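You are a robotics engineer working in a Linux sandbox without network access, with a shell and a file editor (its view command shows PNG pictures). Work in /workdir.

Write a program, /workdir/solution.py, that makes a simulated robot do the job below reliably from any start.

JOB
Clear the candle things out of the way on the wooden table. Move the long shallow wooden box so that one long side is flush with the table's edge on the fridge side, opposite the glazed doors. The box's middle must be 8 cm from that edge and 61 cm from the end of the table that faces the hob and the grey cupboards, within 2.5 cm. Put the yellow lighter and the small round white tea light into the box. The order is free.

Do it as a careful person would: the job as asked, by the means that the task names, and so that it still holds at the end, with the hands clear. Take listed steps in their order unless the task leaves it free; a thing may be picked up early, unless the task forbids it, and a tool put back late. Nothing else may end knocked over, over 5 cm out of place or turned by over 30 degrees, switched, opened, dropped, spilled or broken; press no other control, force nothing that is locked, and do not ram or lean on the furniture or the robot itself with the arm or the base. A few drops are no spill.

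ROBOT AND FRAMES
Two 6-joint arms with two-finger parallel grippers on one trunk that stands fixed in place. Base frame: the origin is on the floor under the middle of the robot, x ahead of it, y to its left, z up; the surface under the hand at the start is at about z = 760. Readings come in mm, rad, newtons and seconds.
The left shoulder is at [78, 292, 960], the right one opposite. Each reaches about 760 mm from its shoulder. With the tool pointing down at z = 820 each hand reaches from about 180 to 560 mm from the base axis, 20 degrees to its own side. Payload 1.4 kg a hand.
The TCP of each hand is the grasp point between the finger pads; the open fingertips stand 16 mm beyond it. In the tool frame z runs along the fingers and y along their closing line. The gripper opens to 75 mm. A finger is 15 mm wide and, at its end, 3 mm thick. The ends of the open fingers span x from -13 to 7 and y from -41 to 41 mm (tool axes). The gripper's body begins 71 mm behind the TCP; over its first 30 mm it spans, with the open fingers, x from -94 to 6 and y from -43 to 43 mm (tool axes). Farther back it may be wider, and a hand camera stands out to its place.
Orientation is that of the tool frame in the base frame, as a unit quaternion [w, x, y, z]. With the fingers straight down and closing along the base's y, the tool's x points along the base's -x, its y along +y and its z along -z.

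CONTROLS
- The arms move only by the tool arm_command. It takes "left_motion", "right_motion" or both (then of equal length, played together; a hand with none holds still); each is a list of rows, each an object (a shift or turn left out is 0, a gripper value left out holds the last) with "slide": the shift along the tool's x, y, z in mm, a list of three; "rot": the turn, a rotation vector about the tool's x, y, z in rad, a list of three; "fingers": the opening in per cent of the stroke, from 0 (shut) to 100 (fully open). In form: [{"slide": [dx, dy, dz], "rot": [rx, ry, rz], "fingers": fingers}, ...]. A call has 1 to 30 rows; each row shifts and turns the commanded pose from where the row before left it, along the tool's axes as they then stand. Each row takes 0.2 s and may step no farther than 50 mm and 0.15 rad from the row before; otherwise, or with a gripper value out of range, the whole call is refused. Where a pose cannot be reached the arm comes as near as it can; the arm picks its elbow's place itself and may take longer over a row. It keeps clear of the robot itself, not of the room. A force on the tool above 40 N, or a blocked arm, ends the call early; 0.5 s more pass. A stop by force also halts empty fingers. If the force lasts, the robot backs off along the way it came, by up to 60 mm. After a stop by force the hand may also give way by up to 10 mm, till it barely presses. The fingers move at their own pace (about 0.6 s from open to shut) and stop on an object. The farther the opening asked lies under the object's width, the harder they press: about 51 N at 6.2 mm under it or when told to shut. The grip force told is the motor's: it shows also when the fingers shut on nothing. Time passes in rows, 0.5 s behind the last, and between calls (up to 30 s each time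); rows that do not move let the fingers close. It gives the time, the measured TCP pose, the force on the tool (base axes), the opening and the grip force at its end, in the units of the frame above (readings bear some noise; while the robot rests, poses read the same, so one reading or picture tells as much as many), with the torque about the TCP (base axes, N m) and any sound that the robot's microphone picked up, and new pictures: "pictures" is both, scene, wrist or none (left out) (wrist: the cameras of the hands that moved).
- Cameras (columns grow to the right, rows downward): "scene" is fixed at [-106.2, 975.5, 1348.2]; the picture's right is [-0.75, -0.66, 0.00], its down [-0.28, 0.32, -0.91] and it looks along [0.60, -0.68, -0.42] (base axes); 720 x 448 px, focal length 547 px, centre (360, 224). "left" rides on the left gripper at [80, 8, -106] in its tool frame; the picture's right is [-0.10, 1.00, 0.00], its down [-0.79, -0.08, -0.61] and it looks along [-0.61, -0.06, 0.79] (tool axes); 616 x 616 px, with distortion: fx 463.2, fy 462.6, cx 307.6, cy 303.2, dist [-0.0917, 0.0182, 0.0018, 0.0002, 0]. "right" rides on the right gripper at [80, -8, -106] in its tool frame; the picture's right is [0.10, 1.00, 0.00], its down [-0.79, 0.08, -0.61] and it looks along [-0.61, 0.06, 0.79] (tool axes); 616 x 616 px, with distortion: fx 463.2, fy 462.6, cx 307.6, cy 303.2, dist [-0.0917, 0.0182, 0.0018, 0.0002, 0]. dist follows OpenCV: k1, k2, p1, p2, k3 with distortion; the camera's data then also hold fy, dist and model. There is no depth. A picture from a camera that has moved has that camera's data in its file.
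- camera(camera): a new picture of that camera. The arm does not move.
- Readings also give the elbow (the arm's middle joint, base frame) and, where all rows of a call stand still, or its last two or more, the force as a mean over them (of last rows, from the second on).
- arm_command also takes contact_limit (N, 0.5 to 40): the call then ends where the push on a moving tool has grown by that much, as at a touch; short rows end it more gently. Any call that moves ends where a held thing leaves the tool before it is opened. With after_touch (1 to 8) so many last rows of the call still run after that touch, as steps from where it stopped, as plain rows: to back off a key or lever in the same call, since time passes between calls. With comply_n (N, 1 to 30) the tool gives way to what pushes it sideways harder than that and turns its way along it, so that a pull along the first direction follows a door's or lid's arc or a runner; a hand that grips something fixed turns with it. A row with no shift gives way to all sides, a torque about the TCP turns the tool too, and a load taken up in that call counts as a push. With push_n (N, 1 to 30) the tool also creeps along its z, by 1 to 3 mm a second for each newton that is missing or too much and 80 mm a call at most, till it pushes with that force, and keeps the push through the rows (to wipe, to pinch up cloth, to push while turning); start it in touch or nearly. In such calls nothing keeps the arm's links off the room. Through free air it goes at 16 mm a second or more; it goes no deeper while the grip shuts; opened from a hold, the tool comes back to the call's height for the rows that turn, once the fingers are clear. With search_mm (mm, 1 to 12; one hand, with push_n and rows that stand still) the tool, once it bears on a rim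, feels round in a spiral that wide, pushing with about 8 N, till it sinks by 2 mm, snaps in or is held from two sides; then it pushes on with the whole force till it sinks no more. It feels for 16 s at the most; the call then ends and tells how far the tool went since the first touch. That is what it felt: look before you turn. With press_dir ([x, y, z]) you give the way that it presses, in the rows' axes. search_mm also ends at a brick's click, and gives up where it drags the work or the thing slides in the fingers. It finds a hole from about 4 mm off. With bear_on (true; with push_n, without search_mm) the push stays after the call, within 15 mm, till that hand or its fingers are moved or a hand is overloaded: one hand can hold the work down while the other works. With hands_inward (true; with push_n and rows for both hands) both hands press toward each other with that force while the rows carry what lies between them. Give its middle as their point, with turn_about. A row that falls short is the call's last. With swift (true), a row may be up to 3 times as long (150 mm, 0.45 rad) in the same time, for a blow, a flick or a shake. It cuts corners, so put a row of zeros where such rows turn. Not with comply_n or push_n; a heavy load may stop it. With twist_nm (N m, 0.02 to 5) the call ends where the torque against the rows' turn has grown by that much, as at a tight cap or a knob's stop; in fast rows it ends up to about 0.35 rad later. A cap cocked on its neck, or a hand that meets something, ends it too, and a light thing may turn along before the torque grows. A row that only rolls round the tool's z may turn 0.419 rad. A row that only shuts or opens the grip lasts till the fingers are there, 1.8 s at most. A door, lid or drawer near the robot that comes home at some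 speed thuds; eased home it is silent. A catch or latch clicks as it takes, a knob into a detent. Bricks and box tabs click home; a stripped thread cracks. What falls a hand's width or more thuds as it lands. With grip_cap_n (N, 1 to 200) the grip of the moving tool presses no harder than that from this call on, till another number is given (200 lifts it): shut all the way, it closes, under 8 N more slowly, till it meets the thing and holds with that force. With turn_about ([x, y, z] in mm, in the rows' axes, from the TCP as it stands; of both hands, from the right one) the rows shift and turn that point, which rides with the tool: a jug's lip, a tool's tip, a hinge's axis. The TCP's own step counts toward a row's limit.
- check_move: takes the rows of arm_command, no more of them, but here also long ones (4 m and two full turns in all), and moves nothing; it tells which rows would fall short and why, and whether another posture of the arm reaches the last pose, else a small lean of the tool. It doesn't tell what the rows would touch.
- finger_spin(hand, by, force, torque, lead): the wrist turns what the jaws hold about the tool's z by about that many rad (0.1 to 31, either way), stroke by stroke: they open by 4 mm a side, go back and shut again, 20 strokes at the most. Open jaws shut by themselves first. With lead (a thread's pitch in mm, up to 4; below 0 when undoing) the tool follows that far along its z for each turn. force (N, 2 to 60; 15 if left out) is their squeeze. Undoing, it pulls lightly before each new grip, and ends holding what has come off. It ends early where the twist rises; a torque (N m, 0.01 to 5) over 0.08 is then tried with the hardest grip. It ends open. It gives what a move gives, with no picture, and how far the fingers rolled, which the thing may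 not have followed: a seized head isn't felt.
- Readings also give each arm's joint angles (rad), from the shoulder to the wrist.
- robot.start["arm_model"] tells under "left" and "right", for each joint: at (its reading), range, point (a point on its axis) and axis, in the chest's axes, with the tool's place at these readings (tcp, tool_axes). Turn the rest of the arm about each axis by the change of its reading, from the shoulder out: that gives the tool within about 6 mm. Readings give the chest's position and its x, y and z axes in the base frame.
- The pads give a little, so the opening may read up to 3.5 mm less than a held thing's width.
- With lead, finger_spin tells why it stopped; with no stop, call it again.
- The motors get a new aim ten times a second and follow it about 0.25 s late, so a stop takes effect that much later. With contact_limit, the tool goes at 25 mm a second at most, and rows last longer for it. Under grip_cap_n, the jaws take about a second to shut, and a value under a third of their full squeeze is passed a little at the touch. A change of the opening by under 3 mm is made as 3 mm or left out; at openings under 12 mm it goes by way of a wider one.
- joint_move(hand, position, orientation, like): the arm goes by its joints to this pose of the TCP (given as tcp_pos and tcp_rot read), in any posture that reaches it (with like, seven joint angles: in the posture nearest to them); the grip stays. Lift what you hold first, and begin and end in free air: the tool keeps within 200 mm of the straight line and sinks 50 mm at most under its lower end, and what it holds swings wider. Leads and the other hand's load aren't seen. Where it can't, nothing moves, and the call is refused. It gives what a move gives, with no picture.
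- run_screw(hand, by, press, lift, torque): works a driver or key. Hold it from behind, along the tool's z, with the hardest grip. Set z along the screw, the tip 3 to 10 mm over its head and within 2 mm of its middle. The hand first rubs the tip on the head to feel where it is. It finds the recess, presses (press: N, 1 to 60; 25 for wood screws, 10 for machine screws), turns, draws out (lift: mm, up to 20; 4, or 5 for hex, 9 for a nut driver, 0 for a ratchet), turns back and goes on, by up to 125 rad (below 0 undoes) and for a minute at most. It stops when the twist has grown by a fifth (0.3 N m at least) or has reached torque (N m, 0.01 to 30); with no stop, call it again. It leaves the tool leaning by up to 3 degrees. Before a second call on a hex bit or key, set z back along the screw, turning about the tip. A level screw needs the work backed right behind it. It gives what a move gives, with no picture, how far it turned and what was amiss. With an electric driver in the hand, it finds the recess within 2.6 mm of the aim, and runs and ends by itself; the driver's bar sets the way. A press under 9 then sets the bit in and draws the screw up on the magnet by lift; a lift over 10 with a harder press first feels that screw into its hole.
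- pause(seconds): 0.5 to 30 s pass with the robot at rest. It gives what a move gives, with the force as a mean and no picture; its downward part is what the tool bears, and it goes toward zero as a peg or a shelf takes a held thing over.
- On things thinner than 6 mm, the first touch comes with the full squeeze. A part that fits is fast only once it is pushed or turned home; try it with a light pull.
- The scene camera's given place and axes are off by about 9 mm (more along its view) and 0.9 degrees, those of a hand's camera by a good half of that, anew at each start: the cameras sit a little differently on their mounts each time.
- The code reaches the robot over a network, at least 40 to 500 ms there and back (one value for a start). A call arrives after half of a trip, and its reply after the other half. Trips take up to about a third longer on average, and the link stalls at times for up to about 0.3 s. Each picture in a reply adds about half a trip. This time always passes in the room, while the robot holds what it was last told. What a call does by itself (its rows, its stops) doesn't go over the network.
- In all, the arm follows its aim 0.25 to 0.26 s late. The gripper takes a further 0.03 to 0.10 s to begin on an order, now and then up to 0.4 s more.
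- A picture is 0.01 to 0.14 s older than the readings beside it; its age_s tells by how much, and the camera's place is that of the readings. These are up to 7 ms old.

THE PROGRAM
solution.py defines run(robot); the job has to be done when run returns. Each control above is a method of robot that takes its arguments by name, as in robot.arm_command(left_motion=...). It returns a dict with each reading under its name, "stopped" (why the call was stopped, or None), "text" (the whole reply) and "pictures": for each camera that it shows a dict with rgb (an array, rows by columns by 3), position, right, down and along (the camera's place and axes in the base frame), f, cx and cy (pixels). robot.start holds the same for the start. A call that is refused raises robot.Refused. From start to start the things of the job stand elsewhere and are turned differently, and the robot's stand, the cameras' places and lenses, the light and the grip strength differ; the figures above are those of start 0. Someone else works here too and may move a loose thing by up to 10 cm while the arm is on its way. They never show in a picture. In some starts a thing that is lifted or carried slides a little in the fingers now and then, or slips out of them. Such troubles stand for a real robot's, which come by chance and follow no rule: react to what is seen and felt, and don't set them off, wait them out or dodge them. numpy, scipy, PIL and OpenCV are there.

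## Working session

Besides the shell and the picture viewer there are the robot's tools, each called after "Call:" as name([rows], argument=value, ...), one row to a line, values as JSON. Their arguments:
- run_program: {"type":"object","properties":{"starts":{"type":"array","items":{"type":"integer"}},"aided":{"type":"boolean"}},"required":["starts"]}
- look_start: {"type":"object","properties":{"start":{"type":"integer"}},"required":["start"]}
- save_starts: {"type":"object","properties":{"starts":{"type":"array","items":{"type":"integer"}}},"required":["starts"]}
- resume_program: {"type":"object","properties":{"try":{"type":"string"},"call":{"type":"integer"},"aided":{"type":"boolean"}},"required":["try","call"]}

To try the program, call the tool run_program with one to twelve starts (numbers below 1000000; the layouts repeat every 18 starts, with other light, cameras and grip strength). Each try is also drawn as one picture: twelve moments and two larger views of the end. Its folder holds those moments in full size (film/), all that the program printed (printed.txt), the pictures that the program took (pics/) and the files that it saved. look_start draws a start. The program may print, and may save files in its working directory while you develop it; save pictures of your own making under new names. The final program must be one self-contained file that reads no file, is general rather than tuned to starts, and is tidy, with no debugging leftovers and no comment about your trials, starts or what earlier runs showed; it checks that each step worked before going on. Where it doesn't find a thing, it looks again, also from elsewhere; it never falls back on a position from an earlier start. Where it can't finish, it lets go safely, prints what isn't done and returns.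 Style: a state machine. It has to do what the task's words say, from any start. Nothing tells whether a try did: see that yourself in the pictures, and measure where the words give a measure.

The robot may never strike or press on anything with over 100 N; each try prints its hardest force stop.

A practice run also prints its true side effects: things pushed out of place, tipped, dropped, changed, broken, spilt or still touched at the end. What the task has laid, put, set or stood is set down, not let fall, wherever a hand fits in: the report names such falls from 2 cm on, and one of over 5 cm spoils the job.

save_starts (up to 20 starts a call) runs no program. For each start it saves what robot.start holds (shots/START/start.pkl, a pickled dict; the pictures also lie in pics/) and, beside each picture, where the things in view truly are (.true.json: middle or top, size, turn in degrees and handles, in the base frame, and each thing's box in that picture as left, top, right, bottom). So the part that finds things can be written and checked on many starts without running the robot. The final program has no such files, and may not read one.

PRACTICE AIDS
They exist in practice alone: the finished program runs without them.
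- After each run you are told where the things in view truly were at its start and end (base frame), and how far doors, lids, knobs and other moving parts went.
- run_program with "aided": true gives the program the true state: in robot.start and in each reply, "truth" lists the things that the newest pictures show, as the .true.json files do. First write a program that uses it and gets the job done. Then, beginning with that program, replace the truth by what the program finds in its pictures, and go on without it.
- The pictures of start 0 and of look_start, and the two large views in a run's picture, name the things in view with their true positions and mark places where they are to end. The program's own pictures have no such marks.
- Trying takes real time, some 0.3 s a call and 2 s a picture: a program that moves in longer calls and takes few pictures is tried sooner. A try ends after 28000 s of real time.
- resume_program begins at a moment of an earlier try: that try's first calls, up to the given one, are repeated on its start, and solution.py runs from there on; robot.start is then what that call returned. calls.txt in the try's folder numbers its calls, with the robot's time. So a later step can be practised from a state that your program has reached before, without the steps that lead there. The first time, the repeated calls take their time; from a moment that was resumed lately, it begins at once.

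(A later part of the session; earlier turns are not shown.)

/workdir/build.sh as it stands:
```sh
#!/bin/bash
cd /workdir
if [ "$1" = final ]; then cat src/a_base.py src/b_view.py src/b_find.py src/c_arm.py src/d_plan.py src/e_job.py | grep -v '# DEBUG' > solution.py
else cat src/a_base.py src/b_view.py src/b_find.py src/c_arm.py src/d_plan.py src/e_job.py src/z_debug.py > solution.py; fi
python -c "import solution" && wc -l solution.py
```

```bash
cd /workdir && ./build.sh && wc -l solution.py && cat src/a_base.py src/c_arm.py
```

```text
1300 solution.py
1300 solution.py
"""Set the wooden box along the table's edge and put the lighter and the tea light into it.

Lengths are in mm and angles in rad. The table's edge on the fridge side is the one next to
the robot; the end that faces the hob lies to the robot's left.
"""

import copy
import itertools
from collections import Counter
from dataclasses import dataclass
from enum import Enum, auto

import cv2
import numpy as np
from scipy import ndimage, optimize
from scipy.spatial.transform import Rotation

# The job
FROM_EDGE, FROM_END = 80.0, 610.0
EDGE_ROUNDING = 5.0  # the wood is seen to end this far beyond the flat of the table

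# The things
TABLE_Z = 760.0
BOX_LENGTH, BOX_WIDTH, BOX_HEIGHT, BOX_WALL, BOX_FLOOR = 320.0, 160.0, 30.0, 8.0, 7.0
BOX, TEA_LIGHT, LIGHTER = "box", "tea light", "lighter"
ITEM_SIZE = {TEA_LIGHT: (38.0, 38.0, 14.0), LIGHTER: (78.0, 22.0, 11.0)}
LIGHTER_BODY = 60.0  # the length of its yellow part
POT_HEIGHT, POT_BELLY_Z = 190.0, TABLE_Z + 55.0
MAT_HEIGHT = 4.0
STAND_FRONT, STAND_TOP = 165.0, 860.0  # the robot's own stand

# The arm, and the hand in its tool frame
ELBOW = 2  # its place among the joints
STROKE = 75.0
FINGER_ENDS = np.array([[5.0, 0.0, 16.0], [-7.0, 0.0, 16.0]])
SHUT_TIP = np.array([7.0, 0.0, 16.0])  # the point of the shut fingers that their camera sees uppermost
FINGER_OUTLINE = np.array([[7, 0, 16], [7, 3, 16], [-13, 0, 16], [-94, 0, -62], [7, 0, -60], [7, 30, -58]], float)
PINCH = np.array([-1.5, 0.0, 11.0])  # meets the middle of a flat thing that is picked up

UP = np.array([0.0, 0.0, 1.0])
deg = np.radians


# ---------------------------------------------------------------------------- geometry

def rotation(vector):
    return cv2.Rodrigues(np.asarray(vector, float))[0]


def rotation_vector(matrix):
    skew = (matrix - matrix.T)[[2, 0, 1], [1, 2, 0]] / 2
    sine = np.linalg.norm(skew)
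    return skew * np.arctan2(sine, (np.trace(matrix) - 1) / 2) / max(sine, 1e-12)


def heading(angle):
    return np.array([np.cos(angle), np.sin(angle)])


def unit(vectors):
    return vectors / np.linalg.norm(vectors, axis=-1, keepdims=True)


def wrap(angle, period=2 * np.pi):
    return (angle + period / 2) % period - period / 2


def at_height(xy, z):
    xy = np.asarray(xy, float)
    return np.concatenate([xy, np.full(xy.shape[:-1] + (1,), float(z))], axis=-1)


@dataclass
class Pose:
    """A frame in the base frame: its origin and its axes as columns."""
    pos: np.ndarray
    axes: np.ndarray

    @staticmethod
    def downward(pos, yaw, tilt):
        """A tool that points down, leaning by tilt so that its fingers reach along yaw."""
        axes = rotation([0, 0, yaw]) @ rotation([0, -tilt, 0]) @ np.diag([-1.0, 1.0, -1.0])
        return Pose(np.array(pos, float), axes)

    def place(self, points):
        return self.pos + np.asarray(points) @ self.axes.T

    def local(self, points):
        return (np.asarray(points) - self.pos) @ self.axes

    def shifted(self, shift):
        return Pose(self.pos + shift, self.axes)

    def backed(self, distance):
        return self.shifted(-distance * self.axes[:, 2])

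    def offset_to(self, other):
        return other.pos - self.pos, rotation_vector(other.axes @ self.axes.T)

    def moved(self, shift, turn):
        return Pose(self.pos + shift, rotation(turn) @ self.axes)

    def turned(self, turn):
        return self.moved(0.0, turn)

    def line_to(self, other, stride, turn_stride):
        """Evenly spaced poses up to and including the other one."""
        shift, turn = self.offset_to(other)
        count = max(1, int(np.ceil(max(np.linalg.norm(shift) / stride, np.linalg.norm(turn) / turn_stride))))
        return [self.moved(shift * k / count, turn * k / count) for k in range(1, count + 1)]


@dataclass
class Spot:
    """Where something lies on the table: its middle and the direction of its length."""
    xy: np.ndarray
    yaw: float = 0.0

    @property
    def axes(self):
        return np.array([heading(self.yaw), heading(self.yaw + np.pi / 2)]).T

    def place(self, points):
        return self.xy + np.asarray(points, float) @ self.axes.T

    def local(self, points):
        return (np.asarray(points, float) - self.xy) @ self.axes

    def distance(self, other):
        return float(np.linalg.norm(self.xy - other.xy))

    def outside(self, points, length, width):
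        """Signed distance of points from a rectangle that lies here."""
        over = np.abs(self.local(points)) - [length / 2, width / 2]
        return np.linalg.norm(np.maximum(over, 0), axis=-1) + np.minimum(over.max(axis=-1), 0)


def hand_spheres(gap):
    """Spheres (x, y, z, radius) in the tool frame that fill the fingers, wrist and camera."""
    finger = [(-1, 2, 12, 5), (-4, 3, 0, 8), (-1, 7, -20, 9), (-22, 5, -20, 8), (-5, 12, -40, 13),
              (-42, 8, -40, 12), (-8, 16, -58, 16), (-45, 16, -60, 16), (-84, 8, -62, 11)]
    spheres = [(x, side * (gap / 2 + y), z, r) for x, y, z, r in finger for side in (-1, 1)]
    spheres += [(x, y, -85, 17) for x in (-10, -44, -78) for y in (-28, 0, 28)]
    spheres += [(-44, 0, -125, 36), (-44, 0, -180, 40), (-100, 0, -167, 36), (30, 0, -125, 12), (90, 0, -120, 22)]
    return np.array(spheres, float)


class Chain:
    """The kinematics of one arm."""

    def __init__(self, model, chest):
        self.used = [k for k, axis in enumerate(model["axis"]) if np.linalg.norm(axis) > 0.5]
        self.rest = np.array(model["at"])[self.used]
        self.limits = np.array(model["range"])[self.used]
        self.points = chest.place(np.array(model["point"])[self.used])
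        self.axes = np.array(model["axis"])[self.used] @ chest.axes.T
        self.axes /= np.linalg.norm(self.axes, axis=1, keepdims=True)
        self.tool = Pose(chest.place(model["tcp"]), chest.axes @ orthonormal(np.array(model["tool_axes"]).T))

    def forward(self, joints):
        """The tool's pose, and a point on each joint's axis with that axis."""
        turn, shift, points, axes = np.eye(3), np.zeros(3), [], []
        for point, axis, angle in zip(self.points, self.axes, joints - self.rest):
            points.append(turn @ point + shift)
            axes.append(turn @ axis)
            turn = turn @ rotation(axis * angle)
            shift = points[-1] - turn @ point
        return Pose(turn @ self.tool.pos + shift, turn @ self.tool.axes), np.array(points), np.array(axes)

    def with_offsets(self, offsets, anchor):
        """This arm with its joints off their readings, but its TCP as read at the anchor's angles."""
        twin = copy.copy(self)
        twin.rest = self.rest - offsets
        shift = self.forward(anchor)[0].pos - twin.forward(anchor)[0].pos
        twin.points, twin.tool = self.points + shift, self.tool.shifted(shift)
        return twin

    def solve(self, pose, joints):
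        """Joint angles near the given ones that reach the pose short of any limit, or None."""
        lever = 200.0
        low, high = self.limits[:, 0] + 0.02, self.limits[:, 1] - 0.02
        low[ELBOW] += 0.25  # a nearly straight elbow sags and sticks
        for _ in range(30):
            tool, points, axes = self.forward(joints)
            shift, turn = tool.offset_to(pose)
            miss = np.r_[shift, lever * turn]
            if np.linalg.norm(miss) < 0.2:
                return joints
            jacobian = np.c_[np.cross(axes, tool.pos - points), lever * axes].T
            step = np.linalg.solve(jacobian.T @ jacobian + 50 * np.eye(6), jacobian.T @ miss)
            after = np.clip(joints + step * min(1.0, 0.5 / np.abs(step).max()), low, high)
            if np.abs(after - joints).max() < 1e-4:
                break
            joints = after
        return None


def orthonormal(matrix):
    left, _, right = np.linalg.svd(matrix)
    return left @ right


def quaternion_axes(quaternion):
    w, vector = quaternion[0], np.array(quaternion[1:], float)
    sine = np.linalg.norm(vector)
    return rotation(vector * 2 * np.arctan2(sine, w) / max(sine, 1e-12))


# ---------------------------------------------------------------------------- the arms

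MAX_LAG, MAX_TURN_LAG = 13.0, deg(3.5)  # the soft joints press with about half a newton per mm
TOUCH_FORCE = 5.0  # upward; more than the joints' friction shows
EASY_BEND = 0.95  # a straighter elbow makes the hand jerk


class Trouble(Exception):
    """A step did not work out; the state machine lets go, looks again and decides anew."""


class Arm:
    """One arm. Poses passed in and out are true ones: the readings' errors are allowed for."""

    def __init__(self, robot, name):
        self.robot, self.name, self.reply = robot, name, robot.start
        chest = Pose(np.array(self.reply["chest position"], float), np.array(self.reply["chest axes"], float).T)
        self.chain = Chain(self.reply["arm_model"][name], chest)
        self.shoulder = self.chain.points[0]
        self.calibration = Calibration(self.chain)
        self.command = self.reading

    @property
    def reading(self):
        return Pose(np.array(self.reply[f"{self.name}_tcp_pos"], float),
                    quaternion_axes(self.reply[f"{self.name}_tcp_rot"]))

    @property
    def joints(self):
        return np.array(self.reply[f"{self.name}_joint angles"])[self.chain.used]

    @property
    def gap(self):
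        return self.reply[f"{self.name}_finger_gap"]

    @property
    def pose(self):
        return self.calibration.chain.forward(self.joints)[0]

    def solve(self, pose, joints=None):
        """The joint readings at which the tool truly has this pose, or None."""
        return self.calibration.chain.solve(pose, self.joints if joints is None else joints)

    def strain(self, poses):
        """The cost of stretching through the poses; it is infinite if one of them is out of reach."""
        joints, bend = self.joints, EASY_BEND
        for pose in poses:
            joints = self.solve(pose, joints)
            if joints is None:
                return np.inf
            bend = min(bend, joints[ELBOW])
        return 60.0 * (EASY_BEND - bend)

    def _play(self, commands, gap=None, **options):
        """Send the commanded poses as rows. The fingers go to their gap in the last of them."""
        for first in range(0, len(commands), 30):
            rows, last = [], self.command
            for number, pose in enumerate(commands[first:first + 30], first):
                rows.append({"slide": (last.axes.T @ (pose.pos - last.pos)).tolist(),
                             "rot": rotation_vector(last.axes.T @ pose.axes).tolist()})
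                if gap is not None and number >= len(commands) - 5:
                    rows[-1]["fingers"] = float(np.clip(100 * gap / STROKE, 0, 100))
                last = pose
            self.reply = self.robot.arm_command(**{f"{self.name}_motion": rows}, **options)
            shift, turn = self.reading.offset_to(last)
            astray = np.linalg.norm(shift) > 30 or np.linalg.norm(turn) > deg(8)
            fell_short = astray or "out of reach" in self.reply["text"]
            self.command = self.reading if self.reply["stopped"] or fell_short else last
            if self.reply["stopped"]:
                raise Trouble(self.reply["stopped"])

    def _aim(self, pose):
        """The command for a pose. It keeps the tool's present lag, as far as friction explains it."""
        shift, turn = self.reading.offset_to(self.command)
        lag = np.clip(shift, -MAX_LAG, MAX_LAG), np.clip(turn, -MAX_TURN_LAG, MAX_TURN_LAG)
        return self.reading.moved(*self.pose.offset_to(pose)).moved(*lag)

    def sweep(self, goal):
        """Joint readings, a row apart, on the straight way from the present ones to the goal."""
        coarse = [self.chain.forward(joints)[0] for joints in np.linspace(self.joints, goal, 9)]
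        offsets = [a.offset_to(b) for a, b in zip(coarse, coarse[1:])]
        rows = max(max(np.linalg.norm(shift) / 35, np.linalg.norm(turn) / 0.11) for shift, turn in offsets)
        return np.linspace(self.joints, goal, int(np.ceil(rows * len(offsets))) + 2)[1:]

    def transit(self, pose, gap=None):
        """A longer move through free air."""
        goal = self.solve(pose)
        if goal is None:
            raise Trouble(f"the {self.name} hand cannot reach a pose on its way")
        path = [self.chain.forward(joints)[0] for joints in self.sweep(goal)]
        self._play(self.command.line_to(path[0], 45, 0.14) + path[1:], gap)

    def move(self, pose, within=None, stride=20.0):
        """A straight move; with a tolerance, what friction left undone is made up afterwards."""
        for _ in range(4):
            self._play(self.command.line_to(self._aim(pose), stride, 0.1))
            shift, turn = self.pose.offset_to(pose)
            if within is None or max(np.linalg.norm(shift), 100 * np.linalg.norm(turn)) < within:
                break

    def glide(self, poses):
        """Pass through the poses in short moves, each of which corrects the one before."""
        for pose in poses:
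            for step in self.pose.line_to(pose, 35.0, 0.25):
                self.move(step, stride=15.0)

    def touch_down(self, pose):
        """Sink onto the pose's spot till the tool bears on something. Returns how much higher that is."""
        stalls = 0
        for _ in range(20):
            before = self.pose.pos[2]
            self.move(Pose(at_height(pose.pos[:2], before - 6), pose.axes))
            stalls = stalls + 1 if before - self.pose.pos[2] < 1.5 else 0
            pressing = (self.reading.pos[2] - self.command.pos[2] > MAX_LAG
                        and self.reply[f"{self.name}_wrist_force"][2] > TOUCH_FORCE)
            if stalls > (0 if pressing else 4):
                break
        return self.pose.pos[2] - pose.pos[2]

    def ease(self):
        """Stop pressing, so that the hand does not spring when the fingers open."""
        shift, turn = self.reading.offset_to(self.command)
        self._play(self.command.line_to(self.reading.moved(0.3 * shift, 0.3 * turn), 15.0, 0.1))

    def fingers(self, gap, force=200.0):
        """Open or shut the fingers on the spot."""
        self._play([self.command] * (2 if gap else 5), gap, grip_cap_n=force)

    def look(self):
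        picture = self.robot.camera(camera=self.name)["pictures"][self.name]
        return View(picture, self.calibration, self.joints, self.gap)

    def stand_at(self, post, middle):
        """Go to a look-out with shut fingers. Returns whether it is in reach."""
        x, aside, z, inward, tilt = post
        side = np.sign(self.shoulder[1])
        for lower in (0, 30, 60):
            pose = Pose.downward([x, middle + side * aside, z - lower], -side * deg(inward), deg(tilt))
            if self.solve(pose) is not None:
                if np.linalg.norm(pose.pos - self.pose.pos) > 20 or self.gap > 3:
                    self.transit(pose, gap=0)
                return True
        return False
```

```bash
cd /workdir && cat src/d_plan.py src/e_job.py src/z_debug.py; cat ed.py build.sh
```

```text
# ---------------------------------------------------------------------------- planning

LOOK_BACK = 110.0  # distance from a grasp at which the hand stops to look
CARRY_HEIGHT = BOX_HEIGHT + 12.0
RISE = 70.0  # of a hand that has let go
WALL_GAP = 44.0
ITEM_GAP = {TEA_LIGHT: 64.0, LIGHTER: 50.0}


class Layout:
    """What is known to stand on the table."""

    def __init__(self):
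        self.box = None
        self.items = {}
        self.pots = []  # (middle, radius)
        self.mat = np.empty((0, 2))  # points on its outline
        self.failures = []  # tool poses of grasps that did not work out

    def floor(self, xy):
        """The height of what a thing at this place lies on."""
        if self.box.outside(xy, BOX_LENGTH, BOX_WIDTH) < 0:
            return TABLE_Z + BOX_FLOOR
        on_mat = len(self.mat) > 2 and cv2.pointPolygonTest(np.float32(self.mat), tuple(xy), False) > 0
        return TABLE_Z + MAT_HEIGHT * on_mat

    def distrust(self, pose):
        """The cost of a grasp for being like one that failed."""
        offsets = [pose.offset_to(failed) for failed in self.failures]
        return 30.0 * sum(np.linalg.norm(shift) < 25 and np.linalg.norm(turn) < deg(12) for shift, turn in offsets)

    def in_box(self, name):
        known = self.box is not None and name in self.items
        return known and self.box.outside(self.items[name].xy, BOX_LENGTH, BOX_WIDTH) < -BOX_WALL - 6

    def move_box(self, spot):
        """Note the box's new place; what lies in it has gone along."""
        spot = Spot(spot.xy, self.box.yaw + wrap(spot.yaw - self.box.yaw, np.pi))
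        for name in filter(self.in_box, self.items):
            item = self.items[name]
            self.items[name] = Spot(spot.place(self.box.local(item.xy)), item.yaw + spot.yaw - self.box.yaw)
        self.box = spot

    def posts(self, names):
        """Upright cylinders (x, y, radius, top) for the pots and the named items."""
        posts = [(*xy, radius + 6, TABLE_Z + POT_HEIGHT) for xy, radius in self.pots]
        for name in names:
            length, width, height = ITEM_SIZE[name]
            for along in np.unique([width - length, 0, length - width]) / 2:
                posts.append((*self.items[name].place([along, 0]), width / 2 + 1, TABLE_Z + BOX_FLOOR + height))
        return np.array(posts).reshape(-1, 4)

    def clearance(self, poses, gap, touching=None):
        """Least distance of the hand from all but the thing that it is meant to touch."""
        spheres = hand_spheres(gap)
        centres = np.concatenate([pose.place(spheres[:, :3]) for pose in poses])
        radii = np.tile(spheres[:, 3], len(poses))
        xy, z = centres[:, :2], centres[:, 2]
        solids = [(np.linalg.norm(xy - post[:2], axis=1) - post[2], post[3])
                  for post in self.posts(name for name in self.items if name != touching)]
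        solids.append((xy[:, 0] - STAND_FRONT, STAND_TOP))
        if touching != BOX:
            to_wall = np.abs(self.box.outside(xy, BOX_LENGTH - BOX_WALL, BOX_WIDTH - BOX_WALL)) - BOX_WALL / 2
            solids.append((to_wall, TABLE_Z + BOX_HEIGHT))
        gaps = [np.hypot(np.maximum(aside, 0), np.maximum(z - top, 0)) - radii for aside, top in solids]
        gaps.append((z - TABLE_Z - radii)[radii > 12])
        return min(gap.min() for gap in gaps)

    def box_clearance(self, spots):
        """For each place of the box, its distance from the things that stand outside it."""
        posts = self.posts(name for name in self.items if not self.in_box(name))
        points = np.concatenate([posts[:, :2], self.mat, [[1e4, 0.0]]])
        radii = np.r_[posts[:, 2], np.zeros(len(self.mat) + 1)]
        return np.array([(spot.outside(points, BOX_LENGTH, BOX_WIDTH) - radii).min() for spot in spots])


def crowding(clearance, wanted):
    """The cost of having less room than wanted."""
    return 0.25 * max(0.0, wanted - clearance) ** 2


def cheapest(options, surcharge):
    """Of (cost, option) pairs, the option that costs least with its surcharge, or None."""
    least, best = np.inf, None
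    for cost, option in sorted(options, key=lambda pair: pair[0]):
        if cost >= least:
            break
        cost += surcharge(option)
        if cost < least:
            least, best = cost, option
    return best


@dataclass
class Grasp:
    """A way to take hold of a thing; for the box, also the route along which it is then slid."""
    arm: Arm
    name: str
    point: tuple  # in the thing's frame
    turn: float  # the tool's yaw against the thing's
    tilt: float
    route: list = None

    def pose(self, spot, floor=TABLE_Z + BOX_FLOOR):
        """The tool's pose with its fingertips on the floor, either side of the thing at this spot."""
        pose = Pose.downward([0, 0, 0], spot.yaw + self.turn, self.tilt)
        return pose.shifted(np.r_[spot.place(self.point) - pose.place(PINCH)[:2],
                                  floor - pose.place(FINGER_ENDS)[:, 2].min()])


def plan_drop(layout, grasp):
    """The tool's pose at the best place in the box for setting an item down, or None."""
    arm, box, options = grasp.arm, layout.box, []
    length, width, _ = ITEM_SIZE[grasp.name]
    others = [spot.xy for name, spot in layout.items.items() if name != grasp.name]
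    for along, across, turn in itertools.product((-90, -55, -20, 20, 55, 90), (-20, 0, 20), (0, -20, 20, -40, 40)):
        xy = box.place([along, across])
        reach = xy - arm.shoulder[:2]
        spot = Spot(xy, np.arctan2(reach[1], reach[0]) + deg(turn) - grasp.turn)
        pose = grasp.pose(spot)
        ends = spot.place([[-length / 2, 0], [length / 2, 0]])
        room = min(layout.clearance([pose, pose.shifted(RISE * UP)], width + 20, touching=grasp.name),
                   -box.outside(ends, BOX_LENGTH, BOX_WIDTH).max() - BOX_WALL - 8)
        apart = min((np.linalg.norm(xy - other) - length / 2 - 20 for other in others), default=np.inf)
        cost = crowding(room, 20) + crowding(apart, 35) + layout.distrust(pose)
        cost += 0.1 * (abs(turn) + abs(across) + abs(abs(along) - 55)) + 0.05 * np.linalg.norm(reach)
        if room > 3:
            options.append((cost, pose))
    return cheapest(options, lambda pose: arm.strain([pose.shifted(RISE * UP), pose]))


def item_grasps(arm, name, spot):
    """Grasps of an item that point away from the arm's shoulder, each with a cost for its awkwardness."""
    reach = spot.xy - arm.shoulder[:2]
    outward = np.arctan2(reach[1], reach[0])
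    if name == LIGHTER:
        ways = [(spot.yaw + flip + deg(skew), -inset * np.cos(flip), 3.0 * abs(skew) + 0.7 * abs(inset - 6))
                for flip, skew, inset in itertools.product((0, np.pi), (0, -12, 12), (6, 13, 20))]
    else:
        ways = [(outward + deg(turn), 0.0, 0.0) for turn in range(-100, 101, 10)]
    for (yaw, along, cost), tilt in itertools.product(ways, range(0, 43, 3)):
        aside = abs(wrap(yaw - outward))
        if aside < deg(115):
            yield (cost + 0.8 * tilt + 5 * aside + 0.1 * np.linalg.norm(reach),
                   Grasp(arm, name, (along, 0.0), wrap(yaw - spot.yaw), deg(tilt)))


def plan_pick(layout, arms, name):
    """The roomiest and most upright grasp of an item from which the box can be reached, or None."""
    spot = layout.items[name]

    def surcharge(grasp):
        pose = grasp.pose(spot, layout.floor(spot.xy))
        way = [pose.backed(LOOK_BACK), pose.backed(40), pose, pose.shifted(CARRY_HEIGHT * UP)]
        room = layout.clearance(way, ITEM_GAP[name], touching=name)
        if room < -3:
            return np.inf
        overshoot = pose.shifted(at_height(12 * heading(spot.yaw + grasp.turn), -8))
        return crowding(room, 20) + layout.distrust(pose) + grasp.arm.strain(way + [overshoot])

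    options = [option for arm in arms for option in item_grasps(arm, name, spot)]
    for _ in range(8):
        best = cheapest(options, surcharge)
        if best is None or plan_drop(layout, best) is not None:
            return best
        options = [(cost, grasp) for cost, grasp in options if grasp.arm is not best.arm or grasp.tilt != best.tilt]
    return None


def plan_route(layout, goal):
    """Places of the box on the shortest roomy way to the goal, and the cost of that way."""
    start, best = layout.box, (np.inf, None)
    first_steps = [(0, 0), (0, 40), (0, 90), (-40, 40), (-60, 0), (40, 0), (0, -40)]
    last_steps = [(0, 0), (0, 80), (0, 150), (0, 220), (0, 300), (60, 150), (60, 220), (0, -80)]
    for first, last in itertools.product(first_steps, last_steps):
        corners = [start, Spot(start.xy + first, start.yaw), Spot(goal.xy + last, goal.yaw), goal]
        route, length = [], 0.0
        for a, b in zip(corners, corners[1:]):
            count = int(np.ceil(max(a.distance(b) / 25, abs(b.yaw - a.yaw) / deg(8))))
            route += [Spot(a.xy + (b.xy - a.xy) * s, a.yaw + (b.yaw - a.yaw) * s)
                      for s in np.linspace(0, 1, count + 1)[1:]]
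            length += a.distance(b)
        room = layout.box_clearance([start] + route)
        stays_on_table = min(spot.xy[0] for spot in corners) > min(start.xy[0], goal.xy[0]) - 1
        if route and stays_on_table and room.min() > min(room[0] - 1, 5):
            cost = length + sum(crowding(gap, 35) for gap in room)
            best = min(best, (cost, route), key=lambda option: option[0])
    return best


def plan_hold(layout, arms, goal):
    """The easiest hold on a long wall by which one hand can slide the box to its goal, or None."""
    box, options = layout.box, []

    def surcharge(grasp):
        poses = [grasp.pose(spot) for spot in [box] + grasp.route[2:-1:3] + grasp.route[-1:]]
        way = [poses[0].backed(LOOK_BACK), *poses, poses[-1].shifted(RISE * UP)]
        room = layout.clearance(way, WALL_GAP, touching=BOX)
        if room < 0:
            return np.inf
        reach = max(np.linalg.norm(pose.pos - grasp.arm.shoulder) for pose in poses)
        return crowding(room, 25) + layout.distrust(poses[0]) + 0.2 * reach + grasp.arm.strain(way)

    nearest = box.yaw + wrap(goal.yaw - box.yaw, np.pi)
    for yaw in (nearest, nearest - np.pi * np.sign(nearest - box.yaw)):
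        length, route = plan_route(layout, Spot(goal.xy, yaw)) if abs(yaw - box.yaw) < deg(140) else (np.inf, None)
        if route is not None:
            for arm, side, along, turn, tilt in itertools.product(
                    arms, (-1, 1), (0, -45, 45, -90, 90), (0, np.pi), (0, 12, 24)):
                point = (along, side * (BOX_WIDTH - BOX_WALL) / 2)
                ends_outside = route[-1].place(point)[0] < goal.xy[0]  # on the wall at the table's edge
                options.append((0.2 * length + 0.5 * abs(along) + 2 * tilt + 45 * ends_outside,
                                Grasp(arm, BOX, point, turn, deg(tilt), route)))
    return cheapest(options, surcharge)


# ---------------------------------------------------------------------------- the job

# Look-outs: x, distance to the arm's own side, z, and in degrees the yaw to the other side and the tilt.
SURVEY_POSTS = {"right": [(240, 90, 1025, 5, 7), (330, 200, 1085, 15, 33), (270, 240, 1050, 45, 16)],
                "left": [(230, 500, 1025, -12, 8), (260, 280, 1050, 0, 17), (330, 220, 1085, 30, 33),
                         (240, 190, 1020, 12, 5), (240, 50, 1025, 0, 7)]}
MORE_SURVEY_POSTS = {"right": [(330, 60, 1085, 10, 28), (240, 200, 1025, 0, 7)],
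                     "left": [(230, 400, 1025, 0, 6), (250, 580, 1000, -5, 8), (330, 300, 1070, 10, 25)]}
# These are counted from the box's goal.
REST = (270, 270, 1050, 45, 16)
WATCH_POSTS = [REST, (300, 280, 1080, 42, 30), (260, 270, 1050, 10, 18)]
CHECK_POSTS = [(240, 0, 1025, 0, 9), (330, 170, 1085, 30, 33), (260, 230, 1050, 0, 17), (340, 30, 1075, 0, 28)]

GRIP_FORCES = {BOX: 200.0, TEA_LIGHT: 20.0, LIGHTER: 20.0}
HELD_GAPS = {BOX: (4.0, 11.0), TEA_LIGHT: (30.0, 41.0), LIGHTER: (8.0, 26.0)}
MAX_TRIES, MAX_TROUBLES = 8, 20


class State(Enum):
    SURVEY, LOOK, DECIDE = auto(), auto(), auto()
    GRASP_BOX, SLIDE_BOX = auto(), auto()
    PICK, CARRY, WATCH_BOX, SET_DOWN = auto(), auto(), auto(), auto()
    RECOVER, FINISH, END = auto(), auto(), auto()


class Job:
    """The state machine. Each state is the method of that name and returns the next state."""

    def __init__(self, robot):
        self.robot = robot
        self.arms = self.left, self.right = Arm(robot, "left"), Arm(robot, "right")
        self.layout = Layout()
        self.goal = None
        self.tries = Counter()
        self.box_placed = False
        self.grasp = None  # the one under way
        self.aim = None  # the pose at which its hand is to grip or to let go
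        self.bias = np.zeros(3)  # where that hand finds things, against where they were seen from above
        self.holding = False

    def run(self):
        state = State.SURVEY
        while state is not State.END:
            try:
                state = getattr(self, state.name.lower())()
            except (Trouble, self.robot.Refused) as trouble:
                print(f"{state.name}: {trouble}")
                self.tries["troubles"] += 1
                state = State.RECOVER if self.tries["troubles"] <= MAX_TROUBLES + 2 else State.FINISH

    def pictures(self, arm, posts, middle=0.0):
        """One picture from each of the look-outs that the arm can reach."""
        for post in posts:
            if arm.stand_at(post, middle):
                yield arm.look()

    def rest(self, arm):
        arm.stand_at(REST, 0.0 if self.goal is None else self.goal.xy[1])

    def box_error(self):
        box = self.layout.box
        return box.distance(self.goal), abs(wrap(box.yaw - self.goal.yaw, np.pi))

    def survey(self):
        """Calibrate the hands, measure the table and find what stands on it."""
        layout, views = self.layout, {arm: [] for arm in self.arms}
        for arm in self.arms:
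            arm.calibration = Calibration(arm.chain)
        for posts in (SURVEY_POSTS, MORE_SURVEY_POSTS):
            for arm in (self.right, self.left):
                views[arm] += self.pictures(arm, posts[arm.name])
                if posts is SURVEY_POSTS:
                    arm.calibration.fit(views[arm])
            everything = views[self.left] + views[self.right]
            layout.box = find_box(views[self.left])
            layout.pots, layout.mat = find_pots(everything), find_mat(everything)
            self.note_items(everything)
            self.goal = layout.box and find_goal(views[self.left], layout.box)
            if self.goal is not None:
                return State.DECIDE if len(layout.items) == len(ITEM_SIZE) else State.LOOK
            self.rest(self.left)
        return State.FINISH

    def note_items(self, views):
        for name in ITEM_SIZE.keys() - self.layout.items.keys():
            spot = find_item(views, name)
            if spot is not None:
                self.layout.items[name] = spot

    def look(self):
        """Find the box and the items anew, from as many sides as it takes."""
        layout = self.layout
        layout.box, layout.items = None, {}
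        for arm in self.arms:
            views = []
            for view in self.pictures(arm, CHECK_POSTS + WATCH_POSTS[::-1], self.goal.xy[1]):
                views.append(view)
                layout.box = layout.box or find_box(views)
                self.note_items([view])
                if layout.box is not None and len(layout.items) == len(ITEM_SIZE):
                    return State.DECIDE
        return State.FINISH if layout.box is None else State.DECIDE

    def decide(self):
        """Choose the next step: the box first, unless an item is in its way."""
        distance, angle = self.box_error()
        leeway = 1.6 if self.box_placed or self.tries[BOX] > 2 else 1.0
        self.box_placed = distance < 9.0 * leeway and angle < deg(2.0) * leeway
        loose = [name for name in ITEM_SIZE if name in self.layout.items and not self.layout.in_box(name)]
        for name in ([] if self.box_placed else [BOX]) + loose:
            if self.tries[name] < MAX_TRIES:
                for arm in self.arms:
                    self.rest(arm)
                self.grasp = (plan_hold(self.layout, self.arms, self.goal) if name == BOX
                              else plan_pick(self.layout, self.arms, name))
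                if self.grasp is not None:
                    self.tries[name] += 1
                    self.aim = self.grasp.pose(self.layout.items.get(name, self.layout.box))
                    return State.GRASP_BOX if name == BOX else State.PICK
        return State.FINISH

    def grip(self):
        self.holding = True
        self.grasp.arm.fingers(0, GRIP_FORCES[self.grasp.name])
        self.check_grip()

    def check_grip(self):
        arm, name = self.grasp.arm, self.grasp.name
        least, most = HELD_GAPS[name]
        if not least < arm.gap < most:
            raise Trouble(f"the fingers do not hold the {name}")

    def release(self):
        """Open the fingers where they are and take the hand away."""
        arm = self.grasp.arm
        if self.holding:
            arm.ease()
            arm.fingers(max(arm.gap + 20, 34.0))
            self.holding = False
        arm.glide([arm.pose.shifted(RISE * UP)])
        self.rest(arm)

    def grasp_box(self):
        """Close in on the box's wall, looking on the way, and take hold of it."""
        grasp, box = self.grasp, self.layout.box
        arm = grasp.arm
        arm.transit(grasp.pose(box).backed(LOOK_BACK), WALL_GAP)
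        for back, leeway in ((60.0, 25.0), (30.0, 12.0)):
            fit = fit_box([arm.look()], box)
            if not fit.agrees or fit.spot.distance(box) > leeway:
                raise Trouble("the box is no longer where it was")
            box = fit.spot
            arm.move(grasp.pose(box).backed(back), within=3)
        arm.move(grasp.pose(box).shifted(14 * UP))
        height = arm.touch_down(grasp.pose(box))
        if height > 15:
            raise Trouble("a finger has come down on the box's rim")
        arm.move(grasp.pose(box).shifted((height + 4) * UP), within=2.5, stride=10)
        self.grip()
        self.bias = np.r_[box.xy - self.layout.box.xy, height + 4]
        return State.SLIDE_BOX

    def slide_box(self):
        grasp = self.grasp
        poses = [grasp.pose(spot).shifted(self.bias) for spot in grasp.route[1:-1:2] + grasp.route[-1:]]
        grasp.arm.glide(poses)
        grasp.arm.move(poses[-1], within=2)
        self.release()
        return State.LOOK

    def sight_item(self, view, spot, floor, reach, least):
        """The item as the working hand's picture shows it near the spot."""
        found = find_item([view], self.grasp.name, around(spot.xy, reach), floor, least)
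        if found is None:
            raise Trouble(f"the {self.grasp.name} is no longer where it was")
        return Spot(found.xy, spot.yaw + wrap(found.yaw - spot.yaw, np.pi))

    def pick(self):
        """Close in on the item, looking on the way, feel for the table beside it and grip it."""
        grasp = self.grasp
        arm, spot = grasp.arm, self.layout.items[grasp.name]
        floor = expected_floor = self.layout.floor(spot.xy)
        arm.transit(grasp.pose(spot, floor).backed(LOOK_BACK), ITEM_GAP[grasp.name])
        for back, reach, least in ((50.0, 25.0, 0.5), (22.0, 16.0, 0.35)):
            view = arm.look()
            spot = self.sight_item(view, spot, floor, reach, least)
            arm.move(grasp.pose(spot, floor).backed(back), within=2.5)
        for _ in range(3):
            floor += arm.touch_down(grasp.pose(spot, floor))
            spot = self.sight_item(view, spot, floor, 22.0, 0.3)  # the felt height makes the sighting exact
            along, across = Spot(arm.pose.pos[:2], spot.yaw + grasp.turn).local(grasp.pose(spot, floor).pos[:2])
            print("   down", round(floor - expected_floor, 1), round(along, 1), round(across, 1)); arm.look()  # DEBUG
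            if abs(along) < (10.0 if grasp.name == LIGHTER else 5.0) and abs(across) < 7.0:
                self.bias = (floor - expected_floor) * UP
                self.grip()
                return State.CARRY
            arm.move(arm.pose.shifted(8 * UP), within=3)
            arm.move(grasp.pose(spot, floor).shifted(8 * UP), within=2.5)
        raise Trouble(f"the fingers do not get round the {grasp.name}")

    def carry(self):
        """Take the item over the box, low enough that a slip does no harm."""
        grasp = self.grasp
        arm = grasp.arm
        height = (grasp.pose(self.goal, TABLE_Z + CARRY_HEIGHT).pos + self.bias)[2]
        arm.move(Pose(at_height(arm.pose.pos[:2], height), arm.pose.axes), within=3, stride=10)
        self.check_grip()
        drop = plan_drop(self.layout, grasp)
        if drop is None:
            raise Trouble(f"the {arm.name} hand cannot take the {grasp.name} to the box")
        self.aim = drop
        arm.glide([Pose(at_height(drop.pos[:2], height), drop.axes)])
        return State.WATCH_BOX

    def watch_box(self):
        """Let the free hand see whether the box is still under the item."""
        box, views = self.layout.box, []
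        free = self.right if self.grasp.arm is self.left else self.left
        for view in self.pictures(free, WATCH_POSTS, self.goal.xy[1]):
            views.append(view)
            fit = fit_box(views, box)
            if fit.agrees and fit.matched.sum() >= 4 and fit.spot.distance(box) < 20:
                return State.SET_DOWN
            found = find_box(views, around(box.xy, 130.0))
            if found is not None:
                self.layout.move_box(found)
                return State.CARRY
        return State.SET_DOWN

    def set_down(self):
        """Lower the item till it bears on the box's floor, and let go."""
        arm, drop = self.grasp.arm, self.aim.shifted(self.bias)
        self.check_grip()
        arm.move(drop.shifted(18 * UP))
        if arm.touch_down(drop) > 15 and self.tries["set down"] < MAX_TRIES:
            self.tries["set down"] += 1
            self.layout.failures.append(self.aim)
            return State.CARRY
        self.release()
        return State.LOOK

    def recover(self):
        """Set down what is held, let go and bring both hands back."""
        if self.grasp is not None and self.grasp.arm.pose.pos[2] < TABLE_Z + POT_HEIGHT:
            arm = self.grasp.arm
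            self.layout.failures.append(self.aim)
            if self.holding and self.grasp.name != BOX and arm.gap > HELD_GAPS[BOX][0]:
                arm.touch_down(arm.pose)
            self.release()
        for arm in self.arms:
            self.rest(arm)
        if self.tries["troubles"] > MAX_TROUBLES:
            return State.FINISH
        return State.SURVEY if self.goal is None else State.LOOK

    def finish(self):
        """Tell what the last look has shown."""
        undone = [f"the {name} is not in the box" for name in ITEM_SIZE if not self.layout.in_box(name)]
        if self.layout.box is None or self.goal is None:
            undone.insert(0, "the box or the table's edges cannot be found")
        elif not self.box_placed:
            undone.insert(0, f"the box is {self.box_error()[0]:.0f} mm from its place")
        print("Not done: " + "; ".join(undone) if undone else "Done: the box is in its place with both things in it")
        return State.END


def run(robot):
    Job(robot).run()


class _Tap:
    def __init__(s, robot):
        s.r, s.start, s.Refused, s.tag, s.log = robot, robot.start, robot.Refused, '', [dict(robot.start, tag='start')]
        s.trace = []
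    def __getattr__(s, name):
        def call(**kw):
            r = getattr(s.r, name)(**kw)
            d = dict(s.log[-1] if name == 'camera' else {}); d.update(r, tag=s.tag, call=name); d.pop('arm_model', None); d['args'] = kw; s.log.append(d)
            for h in ('left', 'right'):
                if h + '_motion' in kw:
                    s.trace.append(f"{len(s.log)-1} {s.tag} t{r['time_s']} {h} n{len(kw[h+'_motion'])} {r[h+'_tcp_pos']} F{r[h+'_wrist_force']} gap {r[h+'_finger_gap']} {(r['stopped'] or '')[:110]} {[l[:150] for l in r['text'].splitlines() if 'reach' in l or 'sound' in l]}")
            if name == 'camera': s.trace.append(f"{len(s.log)-1} {s.tag} camera {kw['camera']}")
            return r
        return call


def run(robot):
    import pickle, traceback
    np.set_printoptions(precision=1, suppress=True, linewidth=160)
    tap = _Tap(robot); job = Job(tap); notes = []
    def spy(name):
        f = getattr(job, name)
        def g():
            tap.tag = name; n = f(); lay = job.layout
            s = f"== {name}->{n.name} call {len(tap.log)-1}"
            if name in ('survey', 'look', 'watch_box'):
                s += f" box {lay.box and np.r_[lay.box.xy, np.degrees(lay.box.yaw)]} " + " ".join(f"{k[:3]} {np.r_[v.xy, np.degrees(v.yaw)]}" for k, v in lay.items.items())
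            if name == 'survey': s += f" goal {job.goal and job.goal.xy} pots {[np.r_[p, r].round() for p, r in lay.pots]}"
            if name == 'decide' and n.name != 'FINISH':
                p = job.grasp; s += f" {p.arm.name} turn {np.degrees(p.turn):.0f} tilt {np.degrees(p.tilt):.0f} {np.array(p.point)}"
            if name in ('grasp_box', 'pick'): s += f" bias {job.bias} gap {job.grasp.arm.gap}"
            tap.trace.append(s)
            if name == 'finish': print(dict(job.tries), 'goal', job.goal and job.goal.xy, 'box', lay.box and lay.box.xy)
            return n
        setattr(job, name, g)
    for st in State:
        if st is not State.END: spy(st.name.lower())
    import builtins
    def _print(*a):
        t = ' '.join(map(str, a)); tap.trace.append('!! ' + t)
        if not t.startswith('  '): builtins.print(t[:130])
    globals()['print'] = _print
    try: job.run()
    finally:
        cal = {a.name: (a.chain.rest - a.calibration.chain.rest, a.calibration.camera_shift, a.calibration.camera_turn, a.calibration.wood) for a in job.arms}
        pickle.dump(tap.log, open('log.pkl', 'wb')); pickle.dump(cal, open('cal.pkl', 'wb')); open('trace.txt', 'w').write('\n'.join(tap.trace))
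def sub(f,a,b):
    f='src/'+{'a':'a_base','v':'b_view','f':'b_find','c':'c_arm','p':'d_plan','j':'e_job','z':'z_debug'}[f]+'.py'
    s=open(f).read(); assert s.count(a)==1,(f,a,s.count(a)); open(f,'w').write(s.replace(a,b))
#!/bin/bash
cd /workdir
if [ "$1" = final ]; then cat src/a_base.py src/b_view.py src/b_find.py src/c_arm.py src/d_plan.py src/e_job.py | grep -v '# DEBUG' > solution.py
else cat src/a_base.py src/b_view.py src/b_find.py src/c_arm.py src/d_plan.py src/e_job.py src/z_debug.py > solution.py; fi
python -c "import solution" && wc -l solution.py
```

```bash
cd /workdir && cat src/b_view.py
```

```text
# ---------------------------------------------------------------------------- pictures

class View:
    """A picture from a hand's camera. Colours are logarithms, relative to the table's wood."""

    def __init__(self, picture, calibration, joints, gap):
        self.calibration, self.joints, self.gap = calibration, joints, gap
        self.logs = np.log(cv2.GaussianBlur(np.float32(picture["rgb"]), (0, 0), 0.8) + 6)
        self.focal = np.array([picture["f"], picture.get("fy", picture["f"])], float)
        self.centre = np.array([picture["cx"], picture["cy"]], float)
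        self.distortion = np.array(picture.get("dist", np.zeros(5)), float)
        axes = orthonormal(np.array([picture["right"], picture["down"], picture["along"]], float).T)
        reading = calibration.nominal.forward(joints)[0]
        self.mount = Pose(reading.local(picture["position"]), reading.axes.T @ axes)
        self.update()

    def update(self):
        """Take over the present calibration."""
        self.tone = self.logs - self.calibration.wood
        self.tool = self.calibration.chain.forward(self.joints)[0]
        mount = self.mount.moved(self.calibration.camera_shift, self.calibration.camera_turn)
        self.camera = Pose(self.tool.place(mount.pos), self.tool.axes @ mount.axes)
        self.clear = np.ones(self.logs.shape[:2], np.float32)
        self.clear[int(0.76 * len(self.clear)):] = 0  # the gripper's body
        for side in (-1, 1):
            outline = (FINGER_OUTLINE + [0, self.gap / 2, 0]) * [1, side, 1]
            cv2.fillConvexPoly(self.clear, cv2.convexHull(np.int32(self.project(self.tool.place(outline)))), 0)
        self.clear = cv2.erode(self.clear, np.ones((13, 13)))

    def project(self, points):
        local = self.camera.local(points)
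        depth = np.maximum(local[..., 2], 1.0)
        x, y = np.clip(local[..., 0] / depth, -1.5, 1.5), np.clip(local[..., 1] / depth, -1.5, 1.5)
        k1, k2, p1, p2, k3 = self.distortion
        r2 = x * x + y * y
        gain = 1 + r2 * (k1 + r2 * (k2 + r2 * k3)) + 2 * (p1 * y + p2 * x)
        return np.stack([x * gain + p2 * r2, y * gain + p1 * r2], axis=-1) * self.focal + self.centre

    def rays(self, pixels):
        """Unit directions through the pixels, in the base frame."""
        flat = ((np.asarray(pixels, float) - self.centre) / self.focal).reshape(-1, 1, 2)
        rays = at_height(cv2.undistortPoints(flat, np.eye(3), self.distortion)[:, 0], 1.0) @ self.camera.axes.T
        return rays / np.linalg.norm(rays, axis=1, keepdims=True)

    def sample(self, xy, z):
        """The colours at a grid of points on a level plane, and which of them are in sight."""
        pixels = np.float32(self.project(at_height(xy, z)))
        tone = cv2.remap(self.tone, pixels, None, cv2.INTER_LINEAR, borderMode=cv2.BORDER_REPLICATE)
        return tone, cv2.remap(self.clear, pixels, None, cv2.INTER_LINEAR) > 0.99

    def segments(self):
        """Straight edges: the normals of their planes of sight, their middle rays and lengths in pixels."""
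        grey = np.uint8(np.clip(190 + 90 * self.tone[..., 1:].mean(axis=2), 0, 255))
        found = cv2.createLineSegmentDetector(cv2.LSD_REFINE_STD, 0.7).detect(grey)[0]
        ends = np.empty((0, 2, 2)) if found is None else found.reshape(-1, 2, 2)
        lengths = np.linalg.norm(ends[:, 1] - ends[:, 0], axis=1)
        column, row = np.clip(np.int32(ends.mean(axis=1)), 0, len(grey) - 1).T
        keep = (lengths > 25) & (self.clear[row, column] > 0)
        if not keep.any():
            return np.empty((0, 3)), np.empty((0, 3)), np.empty(0)
        first, last = self.rays(ends[keep, 0]), self.rays(ends[keep, 1])
        return unit(np.cross(first, last)), unit(first + last), lengths[keep]


def skewness(normals, middles, turns):
    """For each turn of a camera, the angle by which each edge misses the nearer of the table's directions."""
    directions = Rotation.from_rotvec(np.reshape(turns, (-1, 3))).as_matrix()[:, :2]
    foreshortening = np.sqrt(np.maximum(1 - (directions @ middles.T) ** 2, 0.02))
    misses = (directions @ normals.T) / foreshortening
    return np.where(np.abs(misses[:, 0]) < np.abs(misses[:, 1]), misses[:, 0], misses[:, 1])


class Calibration:
    """How one hand and its camera truly stand against their readings.

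    The wrist's joints are off by some degrees; the table's edges, and other lines along them, show
    by how much. The camera sits some millimetres off its place; its view of the fingertips shows that.
    """

    def __init__(self, chain):
        self.nominal = self.chain = chain
        self.camera_shift, self.camera_turn = np.zeros(3), np.zeros(3)
        self.wood = np.zeros(3, np.float32)

    def fit(self, views):
        """Calibrate from pictures of the table that were taken with shut fingers."""
        for step in (self._fit_wood, self._fit_wrist, self._fit_camera):
            step(views)
            for view in views:
                view.update()

    def _fit_wood(self, views):
        self.wood = np.median(np.concatenate([view.logs[view.clear > 0][::7] for view in views]), axis=0)

    def _fit_camera(self, views):
        """Shift the camera so that the shut fingers' tip lies where the pictures show it."""
        view = views[0]
        tip = view.tool.place(SHUT_TIP)
        left, top = np.int32(view.project(tip)) - [90, 60]
        brightest = np.max([each.tone[top:top + 140, left:left + 180].max(axis=2) for each in views], axis=0)
        lowest_row = ndimage.uniform_filter1d(brightest[-1], 21)
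        dark = ndimage.binary_opening(brightest < (lowest_row.min() + np.median(brightest[:30])) / 2, iterations=2)
        parts, _ = ndimage.label(dark)
        rows, columns = np.nonzero(parts == parts[-4, np.argmin(lowest_row)])
        if rows.min() > 0:
            seen = np.array([left + columns[rows < rows.min() + 6].mean(), top + rows.min() - 1])
            sight = np.linalg.norm(tip - view.camera.pos) * view.rays(seen)[0]
            self.camera_shift = (tip - view.camera.pos - sight) @ view.tool.axes

    def _fit_wrist(self, views):
        """Find the wrist's offsets that set the edges in the pictures square."""
        edges = [view.segments() for view in views]
        trials = deg(np.array(list(itertools.product(np.arange(-9.0, 9.1), repeat=3))))
        votes = 0.0
        for view, (normals, middles, lengths) in zip(views, edges):
            misses = skewness(normals, middles, trials @ self.chain.forward(view.joints)[2][3:])
            votes = votes + np.exp(-(misses / deg(1.5)) ** 2) @ lengths

        def misfit(values, width):
            offsets, camera_turn, wobbles = np.r_[0, 0, 0, values[:3]], values[3:6], values[6:].reshape(-1, 3)
            parts = [values[:3] / deg(4), camera_turn / deg(0.4), wobbles.ravel() / deg(0.2)]
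            for view, wobble, (normals, middles, lengths) in zip(views, wobbles, edges):
                tool = self.nominal.forward(view.joints + offsets)[0].turned(wobble)
                turn = rotation_vector(tool.axes @ rotation(camera_turn) @ view.mount.axes @ view.camera.axes.T)
                parts.append(edge_misfit(skewness(normals, middles, turn)[0], lengths, width))
            return np.concatenate(parts)

        values = np.r_[trials[np.argmax(votes)], np.zeros(3 + 3 * len(views))]
        for width in (4.0, 2.0, 1.0):
            values = optimize.least_squares(misfit, values, args=(width,), x_scale=0.01, max_nfev=12).x
        ahead = Pose.downward([330.0, self.nominal.points[0][1], 900.0], 0.0, 0.0)
        self.chain = self.nominal.with_offsets(np.r_[0, 0, 0, values[:3]], self.nominal.solve(ahead, self.nominal.rest))
        self.camera_turn = values[3:6]


def edge_misfit(misses, lengths, width):
    """Residuals that level off for edges which are plainly not along the table."""
    spread = width * np.hypot(0.4 / lengths, deg(0.12))
    return 2 * misses / np.hypot(misses, 2 * spread) * np.sqrt(lengths / 100)
```

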